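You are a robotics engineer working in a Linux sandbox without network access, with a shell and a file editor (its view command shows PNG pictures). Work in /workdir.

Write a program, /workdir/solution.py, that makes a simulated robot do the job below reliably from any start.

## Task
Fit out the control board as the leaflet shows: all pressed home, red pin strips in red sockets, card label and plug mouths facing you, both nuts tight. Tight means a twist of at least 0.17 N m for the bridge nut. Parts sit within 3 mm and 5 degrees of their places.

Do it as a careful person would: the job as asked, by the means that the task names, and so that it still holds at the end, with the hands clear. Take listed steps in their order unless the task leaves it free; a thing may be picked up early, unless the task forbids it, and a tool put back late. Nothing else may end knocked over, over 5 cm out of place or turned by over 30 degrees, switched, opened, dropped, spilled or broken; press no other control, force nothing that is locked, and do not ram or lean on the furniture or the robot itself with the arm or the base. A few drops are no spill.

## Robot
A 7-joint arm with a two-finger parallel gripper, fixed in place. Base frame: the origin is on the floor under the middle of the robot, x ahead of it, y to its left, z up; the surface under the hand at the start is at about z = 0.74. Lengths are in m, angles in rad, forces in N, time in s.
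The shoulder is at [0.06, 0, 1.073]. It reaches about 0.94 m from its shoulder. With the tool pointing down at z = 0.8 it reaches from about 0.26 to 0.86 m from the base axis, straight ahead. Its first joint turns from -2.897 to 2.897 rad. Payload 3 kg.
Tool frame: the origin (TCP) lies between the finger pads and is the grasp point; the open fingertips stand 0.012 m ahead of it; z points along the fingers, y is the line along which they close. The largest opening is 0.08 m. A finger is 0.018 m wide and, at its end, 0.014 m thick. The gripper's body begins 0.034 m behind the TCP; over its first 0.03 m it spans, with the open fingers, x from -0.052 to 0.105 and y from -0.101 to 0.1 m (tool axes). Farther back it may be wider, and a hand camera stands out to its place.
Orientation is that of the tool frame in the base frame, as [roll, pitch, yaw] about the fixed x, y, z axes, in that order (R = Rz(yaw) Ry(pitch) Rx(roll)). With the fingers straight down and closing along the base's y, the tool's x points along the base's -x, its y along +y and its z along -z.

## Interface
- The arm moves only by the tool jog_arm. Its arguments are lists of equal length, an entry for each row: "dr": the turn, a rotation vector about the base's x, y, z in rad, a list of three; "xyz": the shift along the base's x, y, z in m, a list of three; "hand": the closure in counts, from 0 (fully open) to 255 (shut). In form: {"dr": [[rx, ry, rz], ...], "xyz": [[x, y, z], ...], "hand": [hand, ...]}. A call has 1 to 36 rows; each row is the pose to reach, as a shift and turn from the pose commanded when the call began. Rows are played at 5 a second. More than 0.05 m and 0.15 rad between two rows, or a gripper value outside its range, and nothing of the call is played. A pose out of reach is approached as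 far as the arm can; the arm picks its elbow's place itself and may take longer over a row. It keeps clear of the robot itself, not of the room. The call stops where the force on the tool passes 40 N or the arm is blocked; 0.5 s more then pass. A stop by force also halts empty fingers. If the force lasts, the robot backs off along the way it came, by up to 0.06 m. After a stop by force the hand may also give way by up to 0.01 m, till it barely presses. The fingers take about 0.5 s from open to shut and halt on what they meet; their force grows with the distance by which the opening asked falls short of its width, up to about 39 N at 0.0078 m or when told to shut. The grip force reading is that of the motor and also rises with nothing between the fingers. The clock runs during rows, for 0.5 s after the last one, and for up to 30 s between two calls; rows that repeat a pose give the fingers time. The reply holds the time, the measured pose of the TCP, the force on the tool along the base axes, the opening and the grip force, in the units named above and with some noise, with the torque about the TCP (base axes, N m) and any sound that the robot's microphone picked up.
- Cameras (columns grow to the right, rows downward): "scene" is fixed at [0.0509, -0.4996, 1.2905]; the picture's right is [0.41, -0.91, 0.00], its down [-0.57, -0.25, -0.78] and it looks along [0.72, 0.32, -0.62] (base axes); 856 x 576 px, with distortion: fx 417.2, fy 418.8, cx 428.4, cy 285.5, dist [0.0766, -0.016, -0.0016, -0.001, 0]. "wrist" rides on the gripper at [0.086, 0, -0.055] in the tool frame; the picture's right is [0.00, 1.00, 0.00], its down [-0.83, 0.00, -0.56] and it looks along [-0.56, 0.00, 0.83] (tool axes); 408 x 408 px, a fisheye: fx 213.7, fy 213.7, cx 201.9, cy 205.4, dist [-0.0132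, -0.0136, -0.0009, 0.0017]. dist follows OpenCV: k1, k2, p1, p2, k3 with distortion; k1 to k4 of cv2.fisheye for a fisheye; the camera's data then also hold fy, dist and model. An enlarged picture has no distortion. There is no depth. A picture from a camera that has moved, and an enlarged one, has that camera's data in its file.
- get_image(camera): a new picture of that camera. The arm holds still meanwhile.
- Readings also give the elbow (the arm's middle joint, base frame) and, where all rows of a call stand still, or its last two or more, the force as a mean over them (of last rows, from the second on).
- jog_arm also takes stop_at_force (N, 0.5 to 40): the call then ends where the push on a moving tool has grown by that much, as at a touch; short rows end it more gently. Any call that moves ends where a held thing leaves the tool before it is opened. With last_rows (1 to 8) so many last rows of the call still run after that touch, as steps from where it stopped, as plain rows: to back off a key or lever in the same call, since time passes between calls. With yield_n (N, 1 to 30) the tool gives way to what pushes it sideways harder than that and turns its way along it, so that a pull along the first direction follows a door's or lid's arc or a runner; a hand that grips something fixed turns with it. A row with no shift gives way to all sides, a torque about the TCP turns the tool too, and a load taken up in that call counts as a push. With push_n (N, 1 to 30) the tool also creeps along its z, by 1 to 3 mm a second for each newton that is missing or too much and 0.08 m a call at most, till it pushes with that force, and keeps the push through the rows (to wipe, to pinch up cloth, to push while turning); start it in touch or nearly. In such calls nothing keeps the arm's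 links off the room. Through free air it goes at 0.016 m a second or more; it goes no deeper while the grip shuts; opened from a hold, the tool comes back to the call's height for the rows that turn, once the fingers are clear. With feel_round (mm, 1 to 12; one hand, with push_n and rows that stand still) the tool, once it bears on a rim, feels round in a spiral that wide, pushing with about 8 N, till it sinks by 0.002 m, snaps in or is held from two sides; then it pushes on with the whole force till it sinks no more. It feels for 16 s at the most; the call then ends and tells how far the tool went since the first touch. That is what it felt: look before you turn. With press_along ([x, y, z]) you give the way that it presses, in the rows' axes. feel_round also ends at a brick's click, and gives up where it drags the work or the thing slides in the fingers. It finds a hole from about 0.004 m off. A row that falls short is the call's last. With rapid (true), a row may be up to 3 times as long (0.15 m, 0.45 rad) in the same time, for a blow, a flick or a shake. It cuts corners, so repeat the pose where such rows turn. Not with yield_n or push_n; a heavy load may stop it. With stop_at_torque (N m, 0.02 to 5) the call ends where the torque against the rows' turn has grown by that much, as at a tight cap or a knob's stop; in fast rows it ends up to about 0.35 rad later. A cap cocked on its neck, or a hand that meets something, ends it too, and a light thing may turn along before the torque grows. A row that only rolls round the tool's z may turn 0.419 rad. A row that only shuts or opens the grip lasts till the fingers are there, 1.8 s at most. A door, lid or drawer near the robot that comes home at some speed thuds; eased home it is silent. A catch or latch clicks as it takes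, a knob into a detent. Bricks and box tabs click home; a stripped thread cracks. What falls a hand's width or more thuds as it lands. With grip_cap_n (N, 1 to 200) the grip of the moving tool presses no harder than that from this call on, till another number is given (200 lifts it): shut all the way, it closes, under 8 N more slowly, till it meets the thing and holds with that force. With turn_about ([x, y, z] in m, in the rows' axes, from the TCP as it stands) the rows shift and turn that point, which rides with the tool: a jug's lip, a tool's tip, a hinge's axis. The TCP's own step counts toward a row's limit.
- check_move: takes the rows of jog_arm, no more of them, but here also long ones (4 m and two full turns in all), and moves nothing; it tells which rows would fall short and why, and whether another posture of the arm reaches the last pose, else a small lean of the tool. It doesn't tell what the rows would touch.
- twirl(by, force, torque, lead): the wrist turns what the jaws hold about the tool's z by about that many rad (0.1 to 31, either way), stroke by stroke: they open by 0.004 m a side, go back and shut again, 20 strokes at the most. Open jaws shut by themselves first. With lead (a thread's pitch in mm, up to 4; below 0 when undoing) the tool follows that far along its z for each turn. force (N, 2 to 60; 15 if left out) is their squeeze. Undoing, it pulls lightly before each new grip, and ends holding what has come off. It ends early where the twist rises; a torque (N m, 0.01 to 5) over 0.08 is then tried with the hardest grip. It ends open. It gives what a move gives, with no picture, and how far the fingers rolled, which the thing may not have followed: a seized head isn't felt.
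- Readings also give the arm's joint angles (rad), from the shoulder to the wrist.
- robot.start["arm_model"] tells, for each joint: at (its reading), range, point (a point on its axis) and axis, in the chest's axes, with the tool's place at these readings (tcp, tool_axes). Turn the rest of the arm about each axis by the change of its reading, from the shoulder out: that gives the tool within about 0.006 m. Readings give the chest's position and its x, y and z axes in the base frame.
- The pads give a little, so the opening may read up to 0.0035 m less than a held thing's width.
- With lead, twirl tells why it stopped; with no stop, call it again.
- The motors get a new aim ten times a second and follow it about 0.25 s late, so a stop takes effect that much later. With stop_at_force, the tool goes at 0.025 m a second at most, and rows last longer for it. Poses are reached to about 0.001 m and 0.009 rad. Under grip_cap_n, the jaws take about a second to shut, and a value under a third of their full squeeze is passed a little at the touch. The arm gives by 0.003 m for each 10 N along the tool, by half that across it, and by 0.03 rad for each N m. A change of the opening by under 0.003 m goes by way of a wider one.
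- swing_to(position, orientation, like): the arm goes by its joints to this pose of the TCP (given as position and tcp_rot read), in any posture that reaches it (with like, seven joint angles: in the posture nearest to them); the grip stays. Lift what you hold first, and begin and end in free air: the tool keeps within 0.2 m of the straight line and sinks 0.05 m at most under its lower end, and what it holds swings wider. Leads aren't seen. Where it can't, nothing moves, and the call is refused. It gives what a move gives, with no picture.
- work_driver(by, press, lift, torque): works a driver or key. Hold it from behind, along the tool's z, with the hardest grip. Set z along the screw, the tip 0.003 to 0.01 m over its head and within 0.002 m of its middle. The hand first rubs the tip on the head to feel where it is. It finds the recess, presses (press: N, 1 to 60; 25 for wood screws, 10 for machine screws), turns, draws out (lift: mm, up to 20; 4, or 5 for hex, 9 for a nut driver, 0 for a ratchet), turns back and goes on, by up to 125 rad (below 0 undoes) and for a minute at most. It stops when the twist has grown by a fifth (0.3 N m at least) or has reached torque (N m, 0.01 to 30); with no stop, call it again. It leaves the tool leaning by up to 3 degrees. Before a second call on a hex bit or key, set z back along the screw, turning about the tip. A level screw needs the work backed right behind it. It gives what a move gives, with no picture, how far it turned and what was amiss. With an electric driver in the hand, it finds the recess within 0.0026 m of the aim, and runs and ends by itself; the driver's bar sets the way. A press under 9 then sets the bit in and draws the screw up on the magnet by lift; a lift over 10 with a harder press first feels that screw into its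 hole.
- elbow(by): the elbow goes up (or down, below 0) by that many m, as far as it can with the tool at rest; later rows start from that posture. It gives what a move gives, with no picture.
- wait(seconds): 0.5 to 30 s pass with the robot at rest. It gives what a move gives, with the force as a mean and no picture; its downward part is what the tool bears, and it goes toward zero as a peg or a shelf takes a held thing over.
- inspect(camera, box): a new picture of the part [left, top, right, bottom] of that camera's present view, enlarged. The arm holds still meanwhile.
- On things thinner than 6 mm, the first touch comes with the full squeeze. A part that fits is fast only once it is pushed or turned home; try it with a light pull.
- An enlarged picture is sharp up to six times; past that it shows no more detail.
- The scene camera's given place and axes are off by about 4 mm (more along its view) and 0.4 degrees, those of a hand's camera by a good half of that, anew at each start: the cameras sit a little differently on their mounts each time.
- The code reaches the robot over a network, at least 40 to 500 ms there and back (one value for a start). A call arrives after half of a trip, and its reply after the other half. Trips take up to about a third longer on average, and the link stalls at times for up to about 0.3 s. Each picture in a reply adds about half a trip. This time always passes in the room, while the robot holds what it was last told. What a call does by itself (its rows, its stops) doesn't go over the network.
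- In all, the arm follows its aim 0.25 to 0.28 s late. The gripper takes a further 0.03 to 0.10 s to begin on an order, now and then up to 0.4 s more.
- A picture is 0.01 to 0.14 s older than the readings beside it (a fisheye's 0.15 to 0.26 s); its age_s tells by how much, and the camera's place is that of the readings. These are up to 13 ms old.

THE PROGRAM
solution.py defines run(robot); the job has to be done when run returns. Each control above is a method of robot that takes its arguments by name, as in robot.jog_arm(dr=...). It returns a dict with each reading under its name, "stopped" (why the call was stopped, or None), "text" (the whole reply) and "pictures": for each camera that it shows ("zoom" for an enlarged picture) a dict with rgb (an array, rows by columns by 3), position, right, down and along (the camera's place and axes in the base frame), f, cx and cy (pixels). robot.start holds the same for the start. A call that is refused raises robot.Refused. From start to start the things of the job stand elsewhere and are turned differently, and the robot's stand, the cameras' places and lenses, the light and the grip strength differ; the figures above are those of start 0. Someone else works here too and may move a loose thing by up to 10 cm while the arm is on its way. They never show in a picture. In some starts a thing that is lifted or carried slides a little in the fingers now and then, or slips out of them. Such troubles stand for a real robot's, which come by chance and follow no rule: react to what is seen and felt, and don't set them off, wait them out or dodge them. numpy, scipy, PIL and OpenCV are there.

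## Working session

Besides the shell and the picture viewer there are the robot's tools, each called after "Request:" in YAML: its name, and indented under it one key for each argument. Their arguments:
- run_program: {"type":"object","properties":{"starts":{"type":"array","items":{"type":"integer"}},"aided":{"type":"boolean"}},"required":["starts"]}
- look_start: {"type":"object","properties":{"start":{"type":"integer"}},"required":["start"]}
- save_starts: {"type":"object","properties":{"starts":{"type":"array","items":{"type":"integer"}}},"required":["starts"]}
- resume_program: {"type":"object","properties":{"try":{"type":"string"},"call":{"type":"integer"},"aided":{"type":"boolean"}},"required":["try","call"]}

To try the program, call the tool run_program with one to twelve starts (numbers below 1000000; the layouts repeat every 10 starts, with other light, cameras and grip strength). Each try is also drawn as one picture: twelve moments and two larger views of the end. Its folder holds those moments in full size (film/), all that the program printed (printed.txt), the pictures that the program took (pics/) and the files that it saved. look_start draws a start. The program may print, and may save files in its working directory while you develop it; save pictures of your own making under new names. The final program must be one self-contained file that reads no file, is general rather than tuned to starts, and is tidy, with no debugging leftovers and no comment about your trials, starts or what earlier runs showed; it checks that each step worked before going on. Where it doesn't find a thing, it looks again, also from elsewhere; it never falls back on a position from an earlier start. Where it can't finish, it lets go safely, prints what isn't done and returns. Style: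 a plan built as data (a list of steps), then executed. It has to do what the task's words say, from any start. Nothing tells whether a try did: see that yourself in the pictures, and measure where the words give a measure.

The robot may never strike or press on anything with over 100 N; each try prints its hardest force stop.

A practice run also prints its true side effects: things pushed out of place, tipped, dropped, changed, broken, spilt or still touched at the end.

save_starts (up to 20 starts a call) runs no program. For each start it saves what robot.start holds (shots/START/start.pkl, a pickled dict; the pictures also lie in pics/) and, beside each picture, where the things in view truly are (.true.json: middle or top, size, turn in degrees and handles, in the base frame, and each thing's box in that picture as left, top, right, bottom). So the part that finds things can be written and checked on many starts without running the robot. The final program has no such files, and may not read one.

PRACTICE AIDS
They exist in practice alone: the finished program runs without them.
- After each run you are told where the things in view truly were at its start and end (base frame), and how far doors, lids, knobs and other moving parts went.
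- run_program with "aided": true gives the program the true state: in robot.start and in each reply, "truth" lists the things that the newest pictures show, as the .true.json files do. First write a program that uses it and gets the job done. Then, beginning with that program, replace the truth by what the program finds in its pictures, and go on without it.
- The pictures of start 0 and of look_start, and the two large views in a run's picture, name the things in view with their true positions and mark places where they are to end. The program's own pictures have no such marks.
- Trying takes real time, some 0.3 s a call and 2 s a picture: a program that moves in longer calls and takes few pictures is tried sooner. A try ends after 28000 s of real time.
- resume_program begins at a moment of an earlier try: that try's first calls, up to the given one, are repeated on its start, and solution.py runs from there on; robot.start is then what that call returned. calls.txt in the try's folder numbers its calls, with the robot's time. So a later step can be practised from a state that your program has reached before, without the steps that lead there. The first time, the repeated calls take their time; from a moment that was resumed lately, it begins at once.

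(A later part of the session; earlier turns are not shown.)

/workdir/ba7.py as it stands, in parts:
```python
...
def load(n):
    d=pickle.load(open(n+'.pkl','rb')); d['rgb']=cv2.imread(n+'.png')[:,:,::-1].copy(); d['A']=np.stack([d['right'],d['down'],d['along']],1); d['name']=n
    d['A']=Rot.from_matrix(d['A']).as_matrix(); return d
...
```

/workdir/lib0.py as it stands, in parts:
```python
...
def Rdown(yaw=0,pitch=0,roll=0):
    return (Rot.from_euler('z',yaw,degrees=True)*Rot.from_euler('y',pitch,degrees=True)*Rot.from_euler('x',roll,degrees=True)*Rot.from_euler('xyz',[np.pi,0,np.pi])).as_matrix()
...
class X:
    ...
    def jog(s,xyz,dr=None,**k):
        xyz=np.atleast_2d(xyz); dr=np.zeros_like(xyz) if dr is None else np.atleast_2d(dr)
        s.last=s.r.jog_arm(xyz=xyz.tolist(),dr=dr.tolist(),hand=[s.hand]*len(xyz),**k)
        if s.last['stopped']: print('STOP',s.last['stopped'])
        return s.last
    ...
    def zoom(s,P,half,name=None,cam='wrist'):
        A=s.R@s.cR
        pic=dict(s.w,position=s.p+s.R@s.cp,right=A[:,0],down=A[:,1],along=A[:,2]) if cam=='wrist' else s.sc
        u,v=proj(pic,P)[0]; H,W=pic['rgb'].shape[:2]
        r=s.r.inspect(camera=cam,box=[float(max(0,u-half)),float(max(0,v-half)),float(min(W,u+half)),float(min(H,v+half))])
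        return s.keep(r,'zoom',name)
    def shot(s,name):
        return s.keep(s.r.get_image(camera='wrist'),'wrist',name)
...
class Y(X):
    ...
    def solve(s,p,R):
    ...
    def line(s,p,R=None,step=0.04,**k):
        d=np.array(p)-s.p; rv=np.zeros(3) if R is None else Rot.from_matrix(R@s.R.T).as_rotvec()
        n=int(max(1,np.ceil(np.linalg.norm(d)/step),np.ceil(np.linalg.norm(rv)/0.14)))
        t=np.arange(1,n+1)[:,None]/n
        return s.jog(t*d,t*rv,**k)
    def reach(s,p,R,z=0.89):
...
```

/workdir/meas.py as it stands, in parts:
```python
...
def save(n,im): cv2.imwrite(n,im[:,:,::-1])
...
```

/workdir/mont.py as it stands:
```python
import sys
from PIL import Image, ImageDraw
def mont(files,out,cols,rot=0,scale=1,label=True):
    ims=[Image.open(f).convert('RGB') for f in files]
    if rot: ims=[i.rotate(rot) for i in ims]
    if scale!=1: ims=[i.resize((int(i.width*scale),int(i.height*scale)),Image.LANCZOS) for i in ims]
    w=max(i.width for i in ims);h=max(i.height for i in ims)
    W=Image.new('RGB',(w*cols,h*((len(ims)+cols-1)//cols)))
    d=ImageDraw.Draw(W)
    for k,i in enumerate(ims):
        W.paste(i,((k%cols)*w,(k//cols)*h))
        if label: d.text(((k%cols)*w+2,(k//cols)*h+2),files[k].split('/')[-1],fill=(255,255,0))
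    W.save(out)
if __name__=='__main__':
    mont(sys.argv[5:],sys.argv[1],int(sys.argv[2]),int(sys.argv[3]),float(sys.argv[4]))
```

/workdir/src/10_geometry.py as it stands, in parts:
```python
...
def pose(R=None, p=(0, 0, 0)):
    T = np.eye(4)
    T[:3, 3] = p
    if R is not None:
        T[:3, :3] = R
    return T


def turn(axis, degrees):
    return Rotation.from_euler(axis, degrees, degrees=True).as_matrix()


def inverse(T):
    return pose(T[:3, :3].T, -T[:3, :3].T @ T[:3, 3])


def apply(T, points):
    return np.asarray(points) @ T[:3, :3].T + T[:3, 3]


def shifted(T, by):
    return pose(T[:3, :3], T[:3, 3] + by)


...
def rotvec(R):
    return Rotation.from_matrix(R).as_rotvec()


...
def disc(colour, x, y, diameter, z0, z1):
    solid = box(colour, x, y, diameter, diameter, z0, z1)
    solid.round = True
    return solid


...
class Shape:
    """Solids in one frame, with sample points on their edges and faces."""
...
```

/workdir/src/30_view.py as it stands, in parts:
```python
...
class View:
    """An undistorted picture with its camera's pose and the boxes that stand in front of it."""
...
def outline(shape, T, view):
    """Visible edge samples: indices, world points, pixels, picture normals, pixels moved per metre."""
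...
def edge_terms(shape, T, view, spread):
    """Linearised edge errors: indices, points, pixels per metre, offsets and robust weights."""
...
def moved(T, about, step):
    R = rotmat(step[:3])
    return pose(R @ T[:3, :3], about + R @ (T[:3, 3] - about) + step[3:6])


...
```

Request:
run_program:
  starts: [0]
  aided: true

```text
start 0: the program ran to its end; ended at 96 s after 63 calls; force stops 0; side effects: none; picture: runs/009_start0/film.png
truly, at the start (base frame, m): control board middle [0.656, 0.012, 0.77], turned -86.0 degrees; fan bridge middle [0.581, 0.283, 0.761], turned -90.0 degrees; blue stepper driver middle [0.41, 0.199, 0.751], turned -41.0 degrees; blue stepper driver middle [0.881, 0.336, 0.751], turned 78.0 degrees; blue stepper driver middle [0.473, 0.019, 0.751], turned 152.0 degrees; blue stepper driver middle [0.634, 0.207, 0.755], turned 162.0 degrees; gold stepper driver middle [0.433, 0.237, 0.751], turned 89.0 degrees; gold stepper driver middle [0.865, 0.287, 0.751], turned -120.0 degrees; red fuse middle [0.48, -0.031, 0.742], turned 152.0 degrees; blue fuse middle [0.734, -0.468, 0.742], turned -102.0 degrees; yellow fuse middle [0.723, -0.147, 0.742], turned 52.0 degrees; terminal plug middle [0.549, -0.486, 0.751], turned 134.0 degrees; terminal plug middle [0.851, -0.255, 0.751], turned 130.0 degrees; terminal plug middle [0.556, -0.205, 0.755], turned 89.0 degrees; plug-in relay middle [0.441, -0.206, 0.755], turned 69.0 degrees; radio module middle [0.523, 0.099, 0.748], turned -159.0 degrees
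truly, at the end (base frame, m): control board middle [0.656, 0.012, 0.77], turned -86.0 degrees; fan bridge middle [0.581, 0.283, 0.761], turned -90.0 degrees; blue stepper driver middle [0.41, 0.199, 0.751], turned -41.0 degrees; blue stepper driver middle [0.545, 0.03, 0.751], turned 153.0 degrees; blue stepper driver middle [0.634, 0.207, 0.755], turned 162.0 degrees; gold stepper driver middle [0.433, 0.237, 0.751], turned 89.0 degrees; red fuse middle [0.48, -0.031, 0.742], turned 152.0 degrees; blue fuse middle [0.734, -0.468, 0.742], turned -102.0 degrees; yellow fuse middle [0.723, -0.147, 0.742], turned 52.0 degrees; terminal plug middle [0.549, -0.486, 0.751], turned 134.0 degrees; terminal plug middle [0.851, -0.255, 0.751], turned 130.0 degrees; terminal plug middle [0.556, -0.205, 0.755], turned 89.0 degrees; plug-in relay middle [0.441, -0.206, 0.755], turned 69.0 degrees; radio module middle [0.523, 0.099, 0.748], turned -159.0 degrees; memory card middle [0.582, -0.317, 0.76], turned -90.0 degrees; memory stick middle [0.581, -0.375, 0.764], turned -90.0 degrees
M [-0.03, -0.01, 0.01] o 0.0 30.1  []
in18 67.0 [0.6907 0.09   0.7728] [ 3.140e+00 -1.000e-03  1.634e+00] F [-1.38, -0.07, 4.74] M [-0.08, 0.07, 0.01] o 0.0 30.5  []
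in19 68.5 [0.6907 0.09   0.7728] [ 3.140e+00 -1.000e-03  1.634e+00] F [-2.2, -0.51, 6.58] M [-0.04, 0.04, 0.04] o 0.0 30.0  []
in20 70.2 [0.6907 0.09   0.7728] [ 3.140e+00 -1.000e-03  1.634e+00] F [-2.34, -0.06, 6.92] M [-0.06, 0.07, 0.03] o 0.0 30.3  []
in21 71.8 [0.6907 0.09   0.7728] [3.14  0.    1.634] F [-3.32, -0.37, 8.99] M [-0.04, 0.1, 0.01] o 0.0 30.1  []
clock: 71.8
position: [0.6907, 0.09, 0.7728]
tcp_rot: [3.14, 0.0, 1.634]
ft_force: [-2.7, -0.4, 9.9]
mean force: [-3.32, -0.37, 8.99]
moment: [-0.04, 0.1, 0.01]
opening: 0.0
gripper_force: 30.1
joint angles: [0.155, 0.719, -0.014, 1.845, 0.019, 0.576, 1.639]
elbow: [0.325, 0.0398, 1.2547]
joints allow a turn about the tool's z of: [0.873, -5.934]
chest position: [-0.0003, 0.0, 1.0731]
chest axes: [[1.0, 0.0, 0.0003], [0.0, 1.0, 0.0], [-0.0003, 0.0, 1.0]]
out0 73.9 [0.6907 0.09   0.7728] [3.14  0.    1.632] F [-3.27, -0.28, 8.85] M [-0.01, 0.08, 0.01] o 0.0 29.9  []
out1 75.4 [0.6907 0.09   0.7728] [ 3.140e+00 -1.000e-03  1.632e+00] F [-2.35, -0.2, 6.84] M [-0.06, 0.06, 0.0] o 0.0 30.4  []
out2 77.0 [0.6907 0.09   0.7728] [ 3.140e+00 -1.000e-03  1.632e+00] F [-1.59, 0.1, 5.07] M [-0.01, 0.08, 0.0] o 0.0 30.2  []
out3 78.6 [0.6907 0.09   0.7728] [ 3.140e+00 -1.000e-03  1.634e+00] F [-0.26, 0.12, 2.68] M [-0.02, 0.02, 0.0] o 0.0 30.3  []
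out4 80.2 [0.6906 0.09   0.7728] [ 3.140e+00 -1.000e-03  1.634e+00] F [-0.2, 0.05, 0.25] M [0.0, -0.01, 0.01] o 0.0 30.3  []
out5 81.7 [0.6906 0.0898 0.7739] [ 3.140e+00 -1.000e-03  1.634e+00] F [-0.39, -0.35, 0.25] M [-0.01, -0.02, -0.01] o 0.0 29.5  []
out6 83.3 [0.6905 0.0899 0.7751] [ 3.140e+00 -1.000e-03  1.634e+00] F [-0.01, 0.05, 0.29] M [0.01, 0.02, -0.01] o 0.0 30.0  []
out7 84.9 [0.6907 0.0898 0.7757] [ 3.140e+00 -1.000e-03  1.634e+00] F [-0.11, 0.15, -0.02] M [0.01, -0.02, 0.04] o 0.0 30.7  []
out8 86.4 [0.6905 0.0897 0.7771] [ 3.140e+00 -1.000e-03  1.634e+00] F [-0.13, 0.1, -0.14] M [0.01, -0.02, 0.01] o 0.0 30.1  []
out9 88.0 [0.6905 0.0899 0.7782] [ 3.140e+00 -1.000e-03  1.634e+00] F [0.27, 0.1, -0.22] M [0.0, 0.01, 0.03] o 0.0 30.9  []
out10 89.6 [0.6905 0.0899 0.7794] [ 3.140e+00 -1.000e-03  1.634e+00] F [0.22, 0.04, -0.21] M [0.0, 0.04, -0.01] o 0.0 30.4  []
out11 91.1 [0.6904 0.0899 0.7801] [ 3.140e+00 -1.000e-03  1.634e+00] F [0.14, 0.03, -0.09] M [-0.01, -0.02, -0.03] o 0.0 30.1  []
```

```bash
cd /workdir && head -42 runs/009_start0/printed.txt | cut -c1-200; python3 mont.py /tmp/a.png 4 180 0.7 runs/009_start0/{pre,open,shut,held,over,over_scene,in,after}.png
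```

```text
swung 5.1 [0.4732 0.019  0.9135] [ 3.141e+00  2.000e-03 -4.780e-01] F [0.4, 0.5, -0.4] M [0.01, 0.01, -0.05] o 0.0798 0.1  []
clock: 5.1
position: [0.4732, 0.019, 0.9135]
tcp_rot: [3.141, 0.002, -0.478]
ft_force: [0.4, 0.5, -0.4]
moment: [0.01, 0.01, -0.05]
opening: 0.0798
gripper_force: 0.1
joint angles: [0.155, -0.113, -0.113, 2.674, -0.019, 0.583, -2.604]
elbow: [0.1082, -0.0044, 1.3942]
chest position: [-0.0, 0.0, 1.0731]
chest axes: [[1.0, 0.0, 0.0], [0.0, 1.0, 0.0], [0.0, 0.0, 1.0]]
wait 6.4 [0.4732 0.0192 0.9136] [ 3.141e+00  2.000e-03 -4.780e-01] F [-0.11, 0.1, 0.05] M [-0.04, 0.01, -0.01] o 0.0798 0.0  []
wait 7.7 [0.4732 0.0192 0.9135] [ 3.141e+00  2.000e-03 -4.780e-01] F [-0.04, 0.34, 0.09] M [0.0, -0.01, 0.01] o 0.0798 0.1  []
wait 8.9 [0.4732 0.0192 0.9135] [ 3.141e+00  2.000e-03 -4.780e-01] F [-0.31, -0.02, 0.28] M [-0.04, -0.03, 0.02] o 0.0798 0.0  []
jog 10.3 [0.4723 0.0193 0.7982] [-3.14e+00  2.00e-03 -4.78e-01] F [0.3, -0.4, -0.7] M [-0.02, -0.03, 0.0] o 0.0217 0.1  []
wait 11.5 [0.4721 0.019  0.7984] [-3.14   0.    -0.478] F [0.17, -0.37, -0.17] M [0.01, 0.0, 0.0] o 0.0217 0.0  []
wait 12.7 [0.4721 0.019  0.7984] [-3.14   0.    -0.478] F [-0.26, 0.31, -0.16] M [0.01, -0.03, -0.02] o 0.0217 0.0  []
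wait 14.0 [0.4721 0.019  0.7984] [-3.14   0.    -0.478] F [-0.09, -0.08, 0.05] M [0.01, -0.01, 0.02] o 0.0217 0.2  []
down 15.9 [0.4727 0.0199 0.7631] [-3.14  0.   -0.48] F [0.4, 0.2, 0.8] M [-0.01, 0.01, -0.01] o 0.0217 0.0  []
[0.4729 0.0194 0.7635]
still 17.2 [0.4727 0.02   0.7633] [-3.14   0.    -0.478] F [-0.16, 0.05, -0.06] M [-0.02, -0.01, -0.01] o 0.0217 0.0  []
shut 19.5 [0.4727 0.0199 0.7633] [-3.14   0.    -0.478] F [-0.25, -0.29, -0.07] M [0.0, 0.02, -0.01] o 0.0 30.2  []
up 23.1 [0.474  0.0191 0.9033] [ 3.14e+00 -3.00e-03 -4.79e-01] F [-0.21, 0.06, -0.24] M [0.02, 0.0, -0.01] o 0.0 30.0  []
over 33.3 [0.6905 0.0886 0.7892] [ 3.140e+00 -1.000e-03  1.634e+00] F [-0.12, 0.03, -0.03] M [0.03, -0.01, 0.0] o 0.0 30.6  []
[0.6905 0.0895 0.7847]
over 35.7 [0.6905 0.0898 0.7866] [ 3.140e+00 -1.000e-03  1.634e+00] F [-0.1, 0.11, 0.02] M [-0.01, 0.05, 0.01] o 0.0 29.7  []
in0 38.5 [0.6906 0.0895 0.7852] [ 3.140e+00 -1.000e-03  1.634e+00] F [0.24, -0.19, -0.04] M [0.0, 0.01, -0.01] o 0.0 29.9  []
in1 40.1 [0.6905 0.0899 0.7845] [ 3.140e+00 -1.000e-03  1.634e+00] F [-0.32, 0.16, 0.03] M [-0.02, -0.01, 0.0] o 0.0 30.0  []
in2 41.6 [0.6905 0.0896 0.7835] [ 3.140e+00 -1.000e-03  1.634e+00] F [0.08, 0.17, 0.1] M [-0.02, 0.01, 0.0] o 0.0 30.6  []
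in3 43.2 [0.6906 0.09   0.7827] [ 3.140e+00 -1.000e-03  1.634e+00] F [0.08, -0.01, -0.07] M [0.07, 0.01, 0.03] o 0.0 30.0  []
in4 44.8 [0.6907 0.0899 0.7814] [ 3.140e+00 -1.000e-03  1.634e+00] F [-0.2, -0.06, -0.01] M [0.0, -0.02, -0.02] o 0.0 30.3  []
in5 46.4 [0.6906 0.09   0.7805] [ 3.140e+00 -1.000e-03  1.634e+00] F [0.07, 0.23, 0.37] M [-0.01, 0.0, 0.02] o 0.0 30.9  []
in6 47.9 [0.6906 0.09   0.7805] [ 3.140e+00 -1.000e-03  1.634e+00] F [0.23, -0.07, 0.15] M [-0.01, 0.02, -0.02] o 0.0 30.2  []
in7 49.6 [0.6907 0.09   0.7793] [ 3.140e+00 -1.000e-03  1.634e+00] F [-0.07, 0.32, -0.01] M [-0.02, -0.01, -0.01] o 0.0 30.8  []
in8 51.2 [0.6907 0.0899 0.7786] [ 3.140e+00 -1.000e-03  1.634e+00] F [-0.02, 0.08, -0.33] M [0.03, -0.03, 0.01] o 0.0 30.5  []
in9 52.8 [0.6906 0.0899 0.7779] [ 3.140e+00 -1.000e-03  1.634e+00] F [0.01, -0.09, 0.01] M [0.01, -0.03, 0.04] o 0.0 30.2  []
in10 54.3 [0.6906 0.0899 0.7766] [ 3.140e+00 -1.000e-03  1.634e+00] F [0.02, 0.1, 0.08] M [-0.02, -0.02, -0.03] o 0.0 30.4  []
in11 55.9 [0.6906 0.0899 0.7766] [ 3.140e+00 -1.000e-03  1.634e+00] F [0.21, 0.29, 0.0] M [-0.01, -0.01, 0.02] o 0.0 30.2  []
in12 57.4 [0.6906 0.0898 0.7752] [ 3.140e+00 -1.000e-03  1.634e+00] F [0.02, -0.09, 0.11] M [0.03, -0.02, -0.01] o 0.0 29.6  []
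in13 59.0 [0.6905 0.0898 0.7745] [ 3.140e+00 -1.000e-03  1.634e+00] F [0.36, -0.14, 0.01] M [0.0, -0.02, -0.01] o 0.0 30.5  []
in14 60.6 [0.6905 0.0898 0.7744] [ 3.140e+00 -1.000e-03  1.634e+00] F [0.0, 0.12, 0.27] M [0.02, 0.0, -0.02] o 0.0 30.3  []
```

View /tmp/a.png

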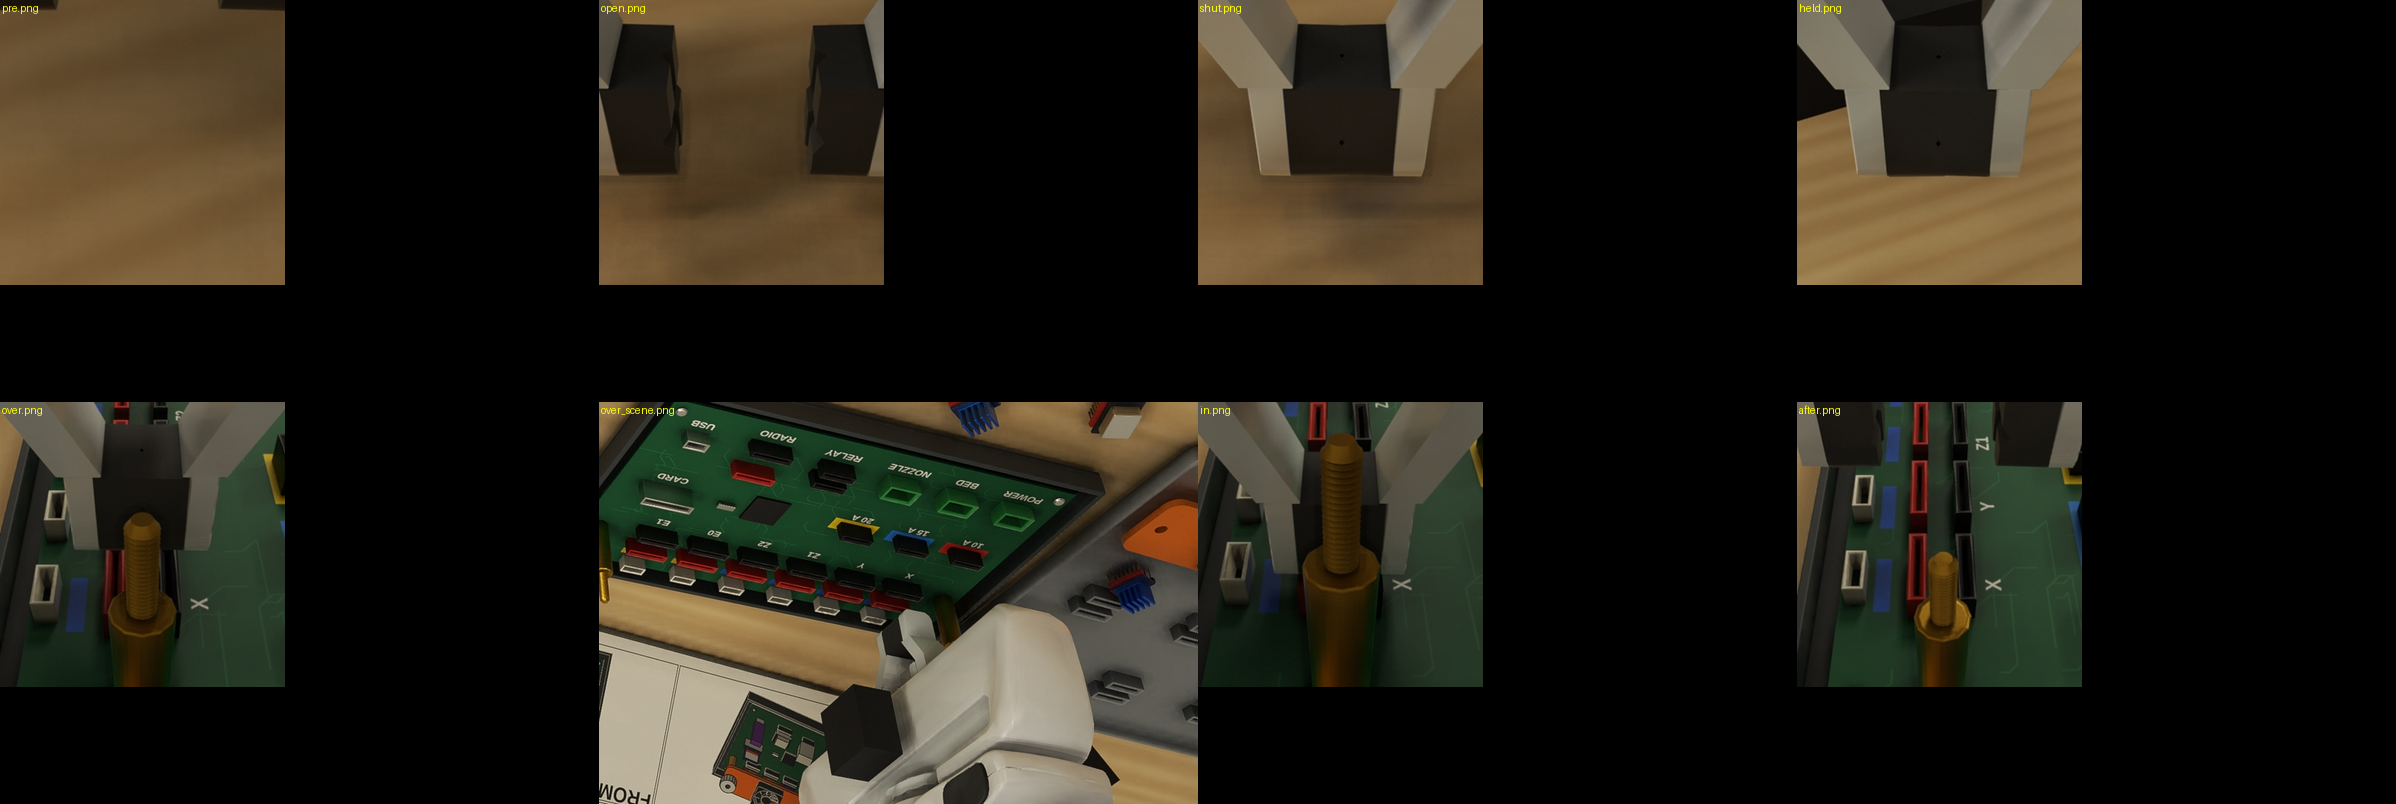

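```bash
cd /workdir && cat > src/20_models.py <<'EOF'


# ---------------------------------------------------------------- the kit, in mm
# A part's origin lies under its middle, level with its pins' tips. Its axes are the board's once it is
# fitted: x to the right, y to the back, z up.

SIDES = (-1, 1)


def pin_strips(row):
    strips = [box("red", 0, row, 20.25, 2.65, 6.1, 8.9), box("black", 0, -row, 20.25, 2.65, 6.1, 8.9)]
    return strips + [box("pin", 2.54 * (k - 3.5), s * row, 0.7, 0.7, 0, 6.1) for k in range(8) for s in SIDES]


def driver(colour):
    fins = [box(colour, 3.145 * k, 0, 1.4, 11.95, 12.6, 21.9) for k in range(-2, 3)]
    return [box("dark", 0, 0, 20.3, 12.5, 8.9, 10.4), box(colour, 0, 0, 13.95, 11.95, 10.4, 12.6)] + fins + pin_strips(6.35)


def fuse(colour):
    blades = [box("metal", 4.6 * s, 0, 5, 1, 0, 6.2) for s in SIDES]
    return [box(colour, 0, 0, 18.2, 4.5, 6.2, 16.5, 0.4), box(colour, 0, 0, 19.1, 5.4, 16.5, 18.4, 0.3)] + blades


def plug():
    solids = [box("green", 0, 0, 16.6, 13, 8, 23, 0.8), box("green", 0, 0, 14, 7, 0, 8, 0.5)]
    for s in SIDES:
        solids += [disc("metal", 3.8 * s, 0, 3.35, 23, 23.35), box("black", 3.8 * s, -6.55, 5, 0.1, 11.5, 17.5)]
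    return solids


def relay():
    blades = [box("metal", 5 * s, 4.5 * t, 5, 0.8, 0, 7.6) for s in SIDES for t in SIDES]
    return [box("white", 0, 0, 23, 16, 7.6, 29.6, 0.8)] + blades


def radio():
    return [box("black", 0, 0, 26, 18, 8.9, 10.4), box("metal", 0, 0, 18, 14, 10.4, 16.35, 0.4)] + pin_strips(8.9)


def card():
    return [box("blue", 0, 0, 24, 2.1, 0, 32, 0.2), box("white", 0, -1.1, 20, 0.1, 19.7, 30.2),
            box("red", 0, -1.1, 20, 0.1, 15, 19.7)]


def stick():
    return [box("purple", 0, 0, 16, 8, 7.5, 40, 1.6), box("metal", 0, 0, 9, 3, 0, 7.5)]


def nut():
    return [disc("metal", 0, 0, 23.2, 4, 13.9), disc("metal", 0, 0, 12, 0, 4), disc("black", 0, 0, 5.9, 13.9, 13.9)]


def bridge():
    solids = [box("orange", 0, 0, 232, 44, 0, 3)]
    for s in SIDES:
        solids += [box("black", 51.5 * s, 0, 40, 40, 3, 14), disc("black", 106 * s, 0, 6.5, 3, 3)]
    return solids
EOF
cat > exp2.py <<'EOF'
ERR=np.array([2.4,-0.28,0.08,0.05,0.56,0.86,1.06])/1000
def T_(x,y,z,yaw): return pose(turn('z',yaw),(x,y,z))
def G_(z,flip=False,x=0,axis='y',pitch=0):
    R=np.diag([1.,-1,-1] if flip else [-1.,1,-1])
    if axis=='x': R=turn('z',90)@R
    return pose(R@turn('y',pitch),(x,0,z))
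def H(w): return int(round(255*(1-w/0.08)))
def show(s,tag=''):
    r=s.last; print(tag,round(r['clock'],1),np.round(r['position'],4),'F',r.get('mean force',r['ft_force']),'o',r['opening'],r['gripper_force'],(r['stopped'] or '')[:40],{k:v for k,v in r.items() if 'sound' in k or 'hear' in k} or '')
def still(s,n=3,**k): return s.jog(np.zeros((n,3)),**k)
def fingers(w):
    lo=[];hi=[]
    for s in (-1,1):
        for y0,y1,z0,z1,x in((0,14,-6,12,9.5),(8,28,-36,-6,11)):
            ys=sorted([s*(w/2+y0*MM),s*(w/2+y1*MM)]); lo.append([-x*MM,ys[0],z0*MM]); hi.append([x*MM,ys[1],z1*MM])
    return np.array(lo),np.array(hi)
def fit(sh,T,V,axes,spreads=(14,12,10,8,8,6,6,4,4,3,2,2,1.5,1.5)):
    for s in spreads:
        Hh=np.zeros((6,6));g=np.zeros(6); c=apply(T,sh.middle)
        for v in V:
            i,P,a,o,w=edge_terms(sh,T,v,s); J=np.c_[np.cross(P-c,a),a]; Hh+=J.T@(J*w[:,None]); g+=J.T@(w*o)
        T=moved(T,c,axes@np.linalg.solve(axes.T@Hh@axes+1e-3*np.eye(axes.shape[1]),axes.T@g))
    return T
def look(s,P,half,name):
    z=s.zoom(P,half,name); return View(z,ERR,[(pose(s.R,s.p),*fingers(s.last['opening']+0.001))])
def draw(sh,T,v,name):
    im=(255*(v.rgb/255.)**.65).astype(np.uint8)
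    for u in outline(sh,T,v)[2]: cv2.circle(im,tuple(np.round(u*16).astype(int)),12,(255,0,255),-1,cv2.LINE_AA,4)
    Image.fromarray(im).save(name+'_o.png')
def exact(s,W):
    s.line(W[:3,3],W[:3,:3],step=0.02); still(s,2)
    for k in range(2):
        if np.linalg.norm(s.p-W[:3,3])>0.0004: s.line(W[:3,3],W[:3,:3]); still(s,2)
def pick(s,sh,P,G,w,name,lift=None):
    W=P@G; s.hand=H(w+0.012); a=W[:3,2]
    s.reach(W[:3,3]-a*.03+[0,0,.12],W[:3,:3]); s.line(W[:3,3]-a*.03,W[:3,:3]); still(s)
    v=look(s,apply(P,sh.middle),40,name+'_pre'); P=fit(sh,P,[v],np.eye(6)[:,2:5]); draw(sh,P,v,name+'_pre')
    W=P@G; exact(s,W); s.hand=255; still(s,5); show(s,name+' shut')
    Gi=inverse(pose(s.R,s.p))@P
    s.line(s.p+[0,0,.03],step=0.01); show(s,'lifted'); s.line(s.p+[0,0,.11]); still(s); show(s,'up')
    return inhand(s,sh,Gi,name+'_held')
def inhand(s,sh,Gi,name):
    C=pose(s.R,s.p); P=C@Gi; v=look(s,apply(P,sh.middle),42,name)
    A=np.kron(np.eye(2),s.R)[:,[1,3,4,5]]
    P=fit(sh,P,[v],A,(8,6,6,4,4,3,2,2,1.5,1.5)); draw(sh,P,v,name); G2=inverse(C)@P
    print(name,'shift',np.round((apply(G2,sh.middle)-apply(Gi,sh.middle))*1000,2),'turn',np.round(np.degrees(rotvec(G2[:3,:3]@Gi[:3,:3].T)),1))
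    return G2
def put(s,sh,Gi,S,name,w,fmax=28,pull=True):
    """S: pose with the tips at the socket's top"""
    W=S@inverse(Gi)
    s.reach(W[:3,3]+[0,0,.13],W[:3,:3]); exact(s,shifted(W,[0,0,.008])); Gi=inhand(s,sh,Gi,name+'_over'); W=S@inverse(Gi)
    exact(s,shifted(W,[0,0,.001])); log=[]
    for k in range(26):
        s.jog([[0,0,-0.001]]*3); P=pose(s.R,s.p)@Gi; f=s.last['mean force']
        log.append('%.1f:%.0f'%((P[2,3]-S[2,3])*1000,f[2])+('(%.0f,%.0f)'%tuple(f[:2]) if np.hypot(*f[:2])>1.5 else '')+('*' if 'click' in s.last['text'] else ''))
        if 'click' in s.last['text']: print({k:v for k,v in s.last.items() if k not in('text','pictures','truth','joint angles') and 'chest' not in k})
        if s.last['stopped'] or f[2]>fmax: break
    print(name,' '.join(log)); log=[]
    G2=inhand(s,sh,Gi,name+'_in')
    if pull:
      for k in range(14):
        s.jog([[0,0,0.001]]*3); P=pose(s.R,s.p)@Gi; f=s.last['mean force']; log.append('%.1f:%.1f'%((P[2,3]-S[2,3])*1000,f[2]))
        if f[2]<-2.5: break
      print('out',' '.join(log))
    s.hand=H(w+0.008); still(s,4); s.line(s.p-s.R[:,2]*.03); still(s)
    v=look(s,apply(S,sh.middle)-[0,0,.006],45,name+'_after'); P=fit(sh,shifted(S,[0,0,-.006]),[v],np.eye(6)[:,5:]); draw(sh,P,v,name+'_after'); print('sits at',np.round((P[2,3]-.74)*1000,2))
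    return P
B=T_(.6554,.0121,.74,-86.32)
EOF
cat > exp2b.py <<'EOF'
def run(robot):
    s=Y(robot)
    sh=Shape(driver('blue')); s.hand=H(.024)
    s.reach([.4729,.0194,.9],Rdown(152)); s.line([.4729,.0194,.8]); z=s.shot('first')
    t=[t for t in z['truth'] if 'blue step' in t['name'] and abs(t['middle'][1])<0.12][0]; print(t)
    Gi=pick(s,sh,T_(*t['middle'][:2],.7405,t['turn'] if 'turn' in t else 153),G_(.023,flip=True),.012,'blue')
    put(s,sh,Gi,B@T_(-.075,.04,.0217,0),'blue',.012)
    sh=Shape(plug()); Gi=pick(s,sh,T_(.5561,-.2045,.7442,89.3),G_(.0225),.013,'plug')
    put(s,sh,Gi,B@T_(-.09,-.046,.022,0),'plug',.013)
    sh=Shape(relay()); Gi=pick(s,sh,T_(.4407,-.2061,.7405,69.7),G_(.027),.016,'relay')
    put(s,sh,Gi,B@T_(.016,-.044,.022,0),'relay',.016)
EOF
cat kin.py lib0.py src/10*.py src/20*.py src/30*.py exp2.py exp2b.py > solution.py; python3 -c "
import json;print(json.load(open('shots/0/pics/000_wrist.true.json'))[:2])" ; ls shots/0 shots/0/pics
```

```text
shots/0:
pics
start.pkl

shots/0/pics:
000_scene.json
000_scene.png
000_scene.true.json
000_wrist.json
000_wrist.png
000_wrist.true.jsonTraceback (most recent call last):
  File "<string>", line 2, in <module>
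    import json;print(json.load(open('shots/0/pics/000_wrist.true.json'))[:2])
                      ~~~~~~~~~~~~~~~~~~~~~~~~~~~~~~~~~~~~~~~~~~~~~~~~~~~^^^^
KeyError: slice(None, 2, None)
```

```bash
cd /workdir && head -c 600 shots/0/pics/000_wrist.true.json; echo; python3 -c "
import pickle;d=pickle.load(open('runs/008_start0/S0.pkl','rb'));print(d['truth'][:3])"
```

```text
{"time_s": 0.0, "things": [{"name": "control board", "centre": [0.656, 0.012, 0.77], "size": [0.25, 0.156, 0.06], "yaw": -86.0, "tilt": 0, "foot_top_z": [0.74, 0.8], "box": [68, 217, 185, 283]}, {"name": "fan bridge", "centre": [0.581, 0.283, 0.761], "size": [0.232, 0.044, 0.014], "yaw": -90.0, "tilt": 0, "foot_top_z": [0.754, 0.768], "box": [195, 216, 310, 240]}, {"name": "blue stepper driver", "centre": [0.41, 0.199, 0.751], "size": [0.02, 0.016, 0.022], "yaw": -41.0, "tilt": 0, "foot_top_z": [0.74, 0.762], "box": [206, 129, 223, 145]}, {"name": "blue stepper driver", "centre": [0.881, 0.336
[{'name': 'control board', 'centre': [0.656, 0.012, 0.77], 'size': [0.25, 0.156, 0.06], 'yaw': -86.0, 'tilt': 0, 'foot_top_z': [0.74, 0.8]}, {'name': 'fan bridge', 'centre': [0.581, 0.283, 0.761], 'size': [0.232, 0.044, 0.014], 'yaw': -90.0, 'tilt': 0, 'foot_top_z': [0.754, 0.768]}, {'name': 'blue stepper driver', 'centre': [0.41, 0.199, 0.751], 'size': [0.02, 0.016, 0.022], 'yaw': -41.0, 'tilt': 0, 'foot_top_z': [0.74, 0.762]}]
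```

```bash
cd /workdir && sed -i "s/t\['middle'\]/t['centre']/g; s/t\['turn'\] if 'turn' in t else 153/t['yaw']/" exp2b.py && cat kin.py lib0.py src/10*.py src/20*.py src/30*.py exp2.py exp2b.py > solution.py
```

```text
(no output)
```

Request:
run_program:
  starts: [0]
  aided: true

```text
start 0: the program ran to its end; ended at 297 s after 212 calls; force stops 0; side effects: none; picture: runs/010_start0/film.png
truly, at the start (base frame, m): control board middle [0.656, 0.012, 0.77], turned -86.0 degrees; fan bridge middle [0.581, 0.283, 0.761], turned -90.0 degrees; blue stepper driver middle [0.41, 0.199, 0.751], turned -41.0 degrees; blue stepper driver middle [0.881, 0.336, 0.751], turned 78.0 degrees; blue stepper driver middle [0.473, 0.019, 0.751], turned 152.0 degrees; blue stepper driver middle [0.634, 0.207, 0.755], turned 162.0 degrees; gold stepper driver middle [0.433, 0.237, 0.751], turned 89.0 degrees; gold stepper driver middle [0.865, 0.287, 0.751], turned -120.0 degrees; red fuse middle [0.48, -0.031, 0.742], turned 152.0 degrees; blue fuse middle [0.734, -0.468, 0.742], turned -102.0 degrees; yellow fuse middle [0.723, -0.147, 0.742], turned 52.0 degrees; terminal plug middle [0.549, -0.486, 0.751], turned 134.0 degrees; terminal plug middle [0.851, -0.255, 0.751], turned 130.0 degrees; terminal plug middle [0.556, -0.205, 0.755], turned 89.0 degrees; plug-in relay middle [0.441, -0.206, 0.755], turned 69.0 degrees; radio module middle [0.523, 0.099, 0.748], turned -159.0 degrees
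truly, at the end (base frame, m): control board middle [0.655, 0.012, 0.77], turned -86.0 degrees; fan bridge middle [0.581, 0.283, 0.761], turned -90.0 degrees; blue stepper driver middle [0.41, 0.199, 0.751], turned -41.0 degrees; blue stepper driver middle [0.69, 0.089, 0.766], turned -86.0 degrees; blue stepper driver middle [0.634, 0.207, 0.755], turned 162.0 degrees; gold stepper driver middle [0.433, 0.237, 0.751], turned 89.0 degrees; red fuse middle [0.48, -0.031, 0.742], turned 152.0 degrees; blue fuse middle [0.734, -0.468, 0.742], turned -102.0 degrees; yellow fuse middle [0.723, -0.147, 0.742], turned 52.0 degrees; terminal plug middle [0.549, -0.486, 0.751], turned 134.0 degrees; terminal plug middle [0.851, -0.255, 0.751], turned 130.0 degrees; terminal plug middle [0.604, 0.099, 0.765], turned -86.0 degrees; plug-in relay middle [0.613, -0.007, 0.768], turned -86.0 degrees; radio module middle [0.523, 0.099, 0.748], turned -159.0 degrees; memory card middle [0.582, -0.317, 0.76], turned -90.0 degrees; memory stick middle [0.581, -0.375, 0.764], turned -90.0 degrees
ue shut 26.5 [0.4731 0.019  0.7634] F [0.11, 0.15, 0.01] o 0.011 39.3  
lifted 28.1 [0.4729 0.0193 0.7936] F [-0.4, -0.4, 0.0] o 0.011 39.3  
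up 30.8 [0.4737 0.0177 0.9041] F [-0.24, -0.13, -0.11] o 0.011 39.4  
blue_held shift [0.06 0.3  0.14] turn [0.  5.7 0. ]
blue_over shift [-1.07 -0.34  0.6 ] turn [-0.  -1.2 -0. ]
blue 0.2:-0 0.3:-0 -0.7:1 -1.4:2 -2.4:4(-3,-1) -2.5:5(-4,-1) -2.7:6(-2,-0) -3.8:8(-5,-1) -4.0:9(-6,-1) -4.3:10(-4,-0) -4.4:11(-4,-0) -4.8:12(-5,-0) -6.8:10(-5,-0) -7.0:12(-5,-0) -7.0:12(-5,-1) -7.0:15(-7,1) -7.1:17(-8,1) -7.1:19(-9,1) -7.2:21(-10,1) -7.2:23(-11,1) -7.3:25(-12,1) -7.4:27(-12,-1) -7.5:29(-13,-1)
blue_in shift [-0.68 -0.57  0.17] turn [0.  0.5 0. ]
out -7.5:27.4 -7.6:25.5 -7.6:22.7 -7.6:21.2 -7.6:18.9 -7.6:15.9 -7.6:15.0 -7.6:12.7 -7.6:11.0 -7.6:8.1 -7.5:6.7 -7.5:4.5 -7.5:2.9 -7.4:0.8
sits at 15.12
plug shut 122.5 [ 0.5557 -0.2045  0.7674] F [0.08, -0.07, 0.15] o 0.0123 38.6  
lifted 124.1 [ 0.5554 -0.204   0.7962] F [1.1, -0.5, 0.1] o 0.0123 39.4  
up 126.8 [ 0.5557 -0.2036  0.9067] F [0.02, -0.13, 0.03] o 0.0123 38.6  
plug_held shift [-0.53 -0.   -0.88] turn [ 0.  -1.2 -0. ]
plug_over shift [ 1.04  0.47 -0.33] turn [-0.   0.3 -0. ]
plug 0.7:-0 -0.2:0 -0.6:1(3,0) -1.4:2(3,1) -1.5:4(3,-1) -1.8:6(1,1) -1.8:6(2,-1) -2.6:8(1,-2) -3.4:9(1,-2) -3.7:11 -4.4:12(-1,-2) -4.5:13(-1,-2) -6.5:10 -8.3:10(-0,-2) -8.3:10(-1,-2) -8.3:13(-2,-2) -8.4:15(-3,-2) -8.5:20(-5,-1) -8.5:20(-5,-1) -8.5:22(-5,-3) -8.6:24(-7,-3) -8.6:27(-7,-3) -8.6:29(-8,-3)
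plug_in shift [ 1.88  0.12 -0.87] turn [-0.   1.4 -0. ]
out -8.6:28.9 -8.7:26.5 -8.7:22.3 -8.7:19.9 -8.7:17.6 -8.6:15.3 -8.6:13.2 -8.6:10.4 -8.6:8.0 -8.6:6.3 -8.6:6.5 -8.6:3.9 -8.5:-0.7 -8.4:-2.3
sits at 14.49
relay shut 224.6 [ 0.4403 -0.2052  0.7671] F [-0.14, 0.07, 0.03] o 0.0151 38.7  
lifted 226.1 [ 0.4398 -0.205   0.7967] F [0.1, -1.5, -0.5] o 0.0151 38.9  
up 228.9 [ 0.4398 -0.2048  0.9054] F [-0.07, 0.09, -0.29] o 0.0151 38.9  
relay_held shift [-0.22  0.84 -0.42] turn [-0.  -0.3  0. ]
relay_over shift [ 2.41  0.   -2.55] turn [-0.  -2.2  0. ]
relay 0.5:5(-4,-0) -0.0:7(-5,-1) -0.2:7(-5,-0) -0.9:9(-5,-1) -1.1:10(-6,-1) -1.7:12(-6,-0) -1.8:13(-7,-1) -4.1:10(-6,-1) -5.1:11(-7,-1) -5.2:12(-5,0) -5.2:15(-8,-1) -5.3:18(-9,-1) -5.3:20(-10,-0) -5.3:22(-9,1) -5.3:24(-10,1) -5.3:26(-11,1) -5.4:28(-12,1)
relay_in shift [-0.46 -0.29  1.84] turn [-0.   2.7  0. ]
out -5.4:26.1 -5.4:24.6 -5.4:22.6 -5.4:19.8 -5.4:17.5 -5.4:15.6 -5.4:12.8 -5.4:10.7 -5.4:8.5 -5.4:6.3 -5.4:4.2 -5.3:0.3 -5.3:-2.6
sits at 15.55
```

```bash
cd /workdir && cut -c1-420 runs/010_start0/printed.txt | head -50; python3 mont.py /tmp/a.png 5 180 0.8 runs/010_start0/{blue,plug,relay}_{pre,held,over,in,after}_o.png
```

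```text
{'name': 'blue stepper driver', 'centre': [0.473, 0.019, 0.751], 'size': [0.02, 0.016, 0.022], 'yaw': 152.0, 'tilt': 0, 'foot_top_z': [0.74, 0.762]}
blue shut 26.5 [0.4731 0.019  0.7634] F [0.11, 0.15, 0.01] o 0.011 39.3  
lifted 28.1 [0.4729 0.0193 0.7936] F [-0.4, -0.4, 0.0] o 0.011 39.3  
up 30.8 [0.4737 0.0177 0.9041] F [-0.24, -0.13, -0.11] o 0.011 39.4  
blue_held shift [0.06 0.3  0.14] turn [0.  5.7 0. ]
blue_over shift [-1.07 -0.34  0.6 ] turn [-0.  -1.2 -0. ]
blue 0.2:-0 0.3:-0 -0.7:1 -1.4:2 -2.4:4(-3,-1) -2.5:5(-4,-1) -2.7:6(-2,-0) -3.8:8(-5,-1) -4.0:9(-6,-1) -4.3:10(-4,-0) -4.4:11(-4,-0) -4.8:12(-5,-0) -6.8:10(-5,-0) -7.0:12(-5,-0) -7.0:12(-5,-1) -7.0:15(-7,1) -7.1:17(-8,1) -7.1:19(-9,1) -7.2:21(-10,1) -7.2:23(-11,1) -7.3:25(-12,1) -7.4:27(-12,-1) -7.5:29(-13,-1)
blue_in shift [-0.68 -0.57  0.17] turn [0.  0.5 0. ]
out -7.5:27.4 -7.6:25.5 -7.6:22.7 -7.6:21.2 -7.6:18.9 -7.6:15.9 -7.6:15.0 -7.6:12.7 -7.6:11.0 -7.6:8.1 -7.5:6.7 -7.5:4.5 -7.5:2.9 -7.4:0.8
sits at 15.12
plug shut 122.5 [ 0.5557 -0.2045  0.7674] F [0.08, -0.07, 0.15] o 0.0123 38.6  
lifted 124.1 [ 0.5554 -0.204   0.7962] F [1.1, -0.5, 0.1] o 0.0123 39.4  
up 126.8 [ 0.5557 -0.2036  0.9067] F [0.02, -0.13, 0.03] o 0.0123 38.6  
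plug_held shift [-0.53 -0.   -0.88] turn [ 0.  -1.2 -0. ]
plug_over shift [ 1.04  0.47 -0.33] turn [-0.   0.3 -0. ]
plug 0.7:-0 -0.2:0 -0.6:1(3,0) -1.4:2(3,1) -1.5:4(3,-1) -1.8:6(1,1) -1.8:6(2,-1) -2.6:8(1,-2) -3.4:9(1,-2) -3.7:11 -4.4:12(-1,-2) -4.5:13(-1,-2) -6.5:10 -8.3:10(-0,-2) -8.3:10(-1,-2) -8.3:13(-2,-2) -8.4:15(-3,-2) -8.5:20(-5,-1) -8.5:20(-5,-1) -8.5:22(-5,-3) -8.6:24(-7,-3) -8.6:27(-7,-3) -8.6:29(-8,-3)
plug_in shift [ 1.88  0.12 -0.87] turn [-0.   1.4 -0. ]
out -8.6:28.9 -8.7:26.5 -8.7:22.3 -8.7:19.9 -8.7:17.6 -8.6:15.3 -8.6:13.2 -8.6:10.4 -8.6:8.0 -8.6:6.3 -8.6:6.5 -8.6:3.9 -8.5:-0.7 -8.4:-2.3
sits at 14.49
relay shut 224.6 [ 0.4403 -0.2052  0.7671] F [-0.14, 0.07, 0.03] o 0.0151 38.7  
lifted 226.1 [ 0.4398 -0.205   0.7967] F [0.1, -1.5, -0.5] o 0.0151 38.9  
up 228.9 [ 0.4398 -0.2048  0.9054] F [-0.07, 0.09, -0.29] o 0.0151 38.9  
relay_held shift [-0.22  0.84 -0.42] turn [-0.  -0.3  0. ]
relay_over shift [ 2.41  0.   -2.55] turn [-0.  -2.2  0. ]
relay 0.5:5(-4,-0) -0.0:7(-5,-1) -0.2:7(-5,-0) -0.9:9(-5,-1) -1.1:10(-6,-1) -1.7:12(-6,-0) -1.8:13(-7,-1) -4.1:10(-6,-1) -5.1:11(-7,-1) -5.2:12(-5,0) -5.2:15(-8,-1) -5.3:18(-9,-1) -5.3:20(-10,-0) -5.3:22(-9,1) -5.3:24(-10,1) -5.3:26(-11,1) -5.4:28(-12,1)
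relay_in shift [-0.46 -0.29  1.84] turn [-0.   2.7  0. ]
out -5.4:26.1 -5.4:24.6 -5.4:22.6 -5.4:19.8 -5.4:17.5 -5.4:15.6 -5.4:12.8 -5.4:10.7 -5.4:8.5 -5.4:6.3 -5.4:4.2 -5.3:0.3 -5.3:-2.6
sits at 15.55
```

View /tmp/a.png

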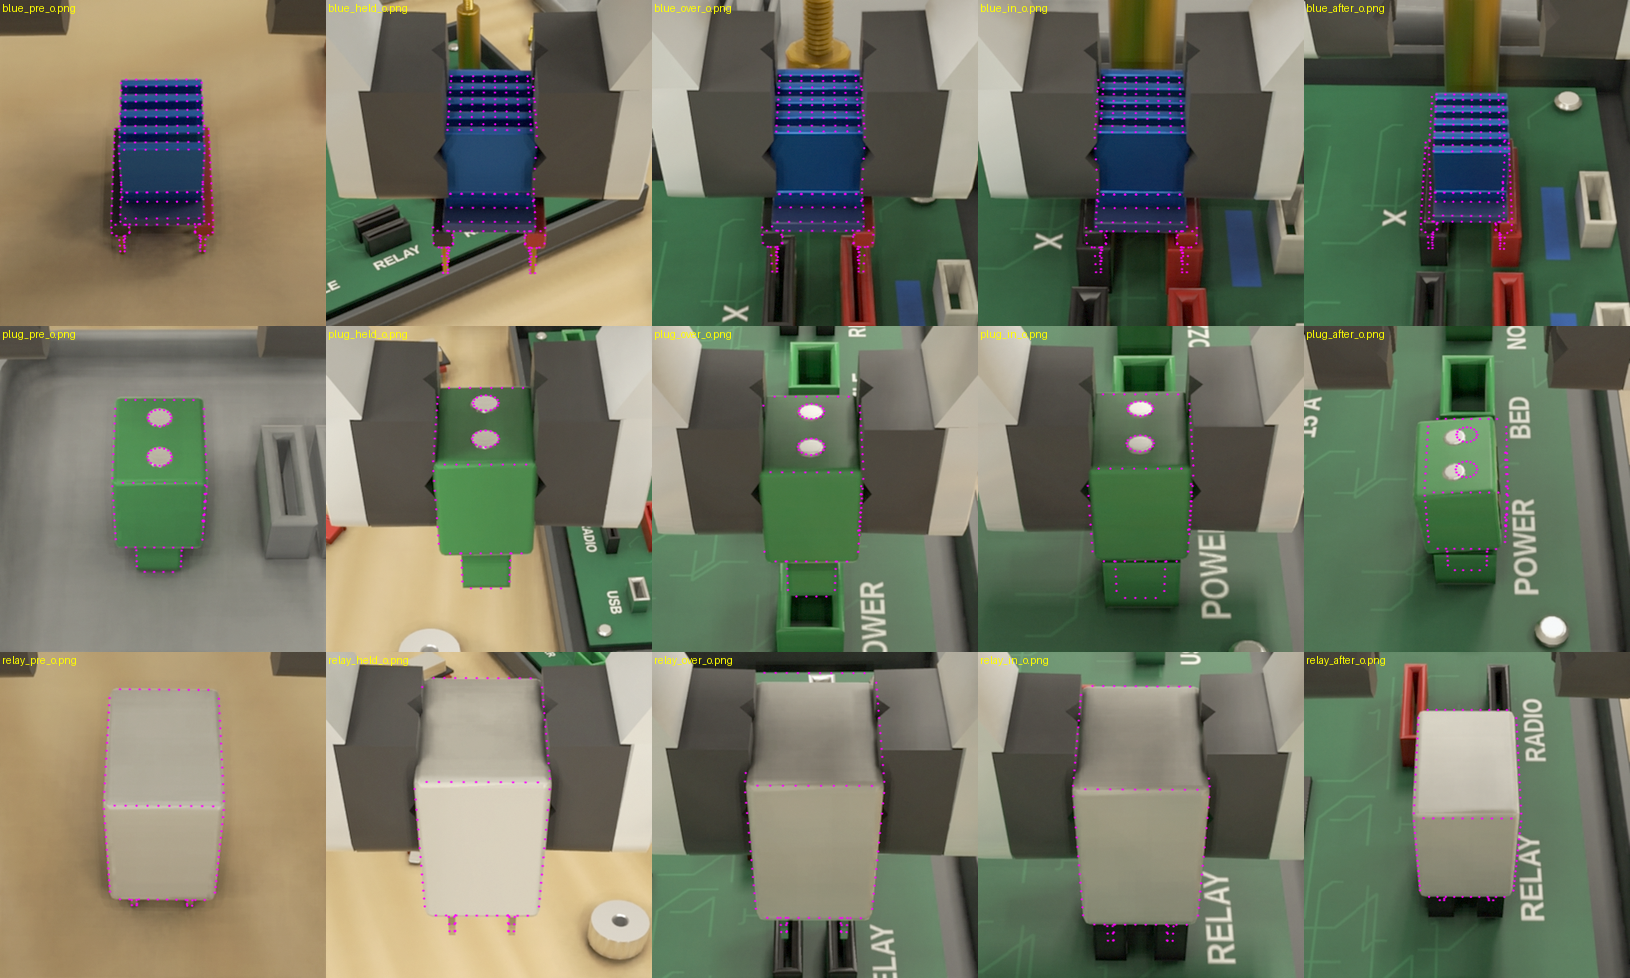

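```bash
cd /workdir
grep -n "" runs/010_start0/calls.txt | sed -n '92,112p' | cut -c1-150
```

```text
92:92 133.4 s swing_to
93:93 135.5 s jog_arm
94:94 136.7 s jog_arm
95:95 137.7 s jog_arm
96:96 138.9 s jog_arm
97:97 139.8 s jog_arm
98:98 141.0 s jog_arm
99:99 141.2 s inspect
100:100 142.7 s jog_arm
101:101 143.9 s jog_arm
102:102 144.9 s jog_arm
103:103 146.1 s jog_arm
104:104 147.0 s jog_arm
105:105 148.2 s jog_arm
106:106 149.6 s jog_arm
107:107 150.9 s jog_arm
108:108 152.3 s jog_arm
109:109 153.7 s jog_arm
110:110 155.0 s jog_arm
111:111 156.4 s jog_arm
112:112 157.8 s jog_arm
```

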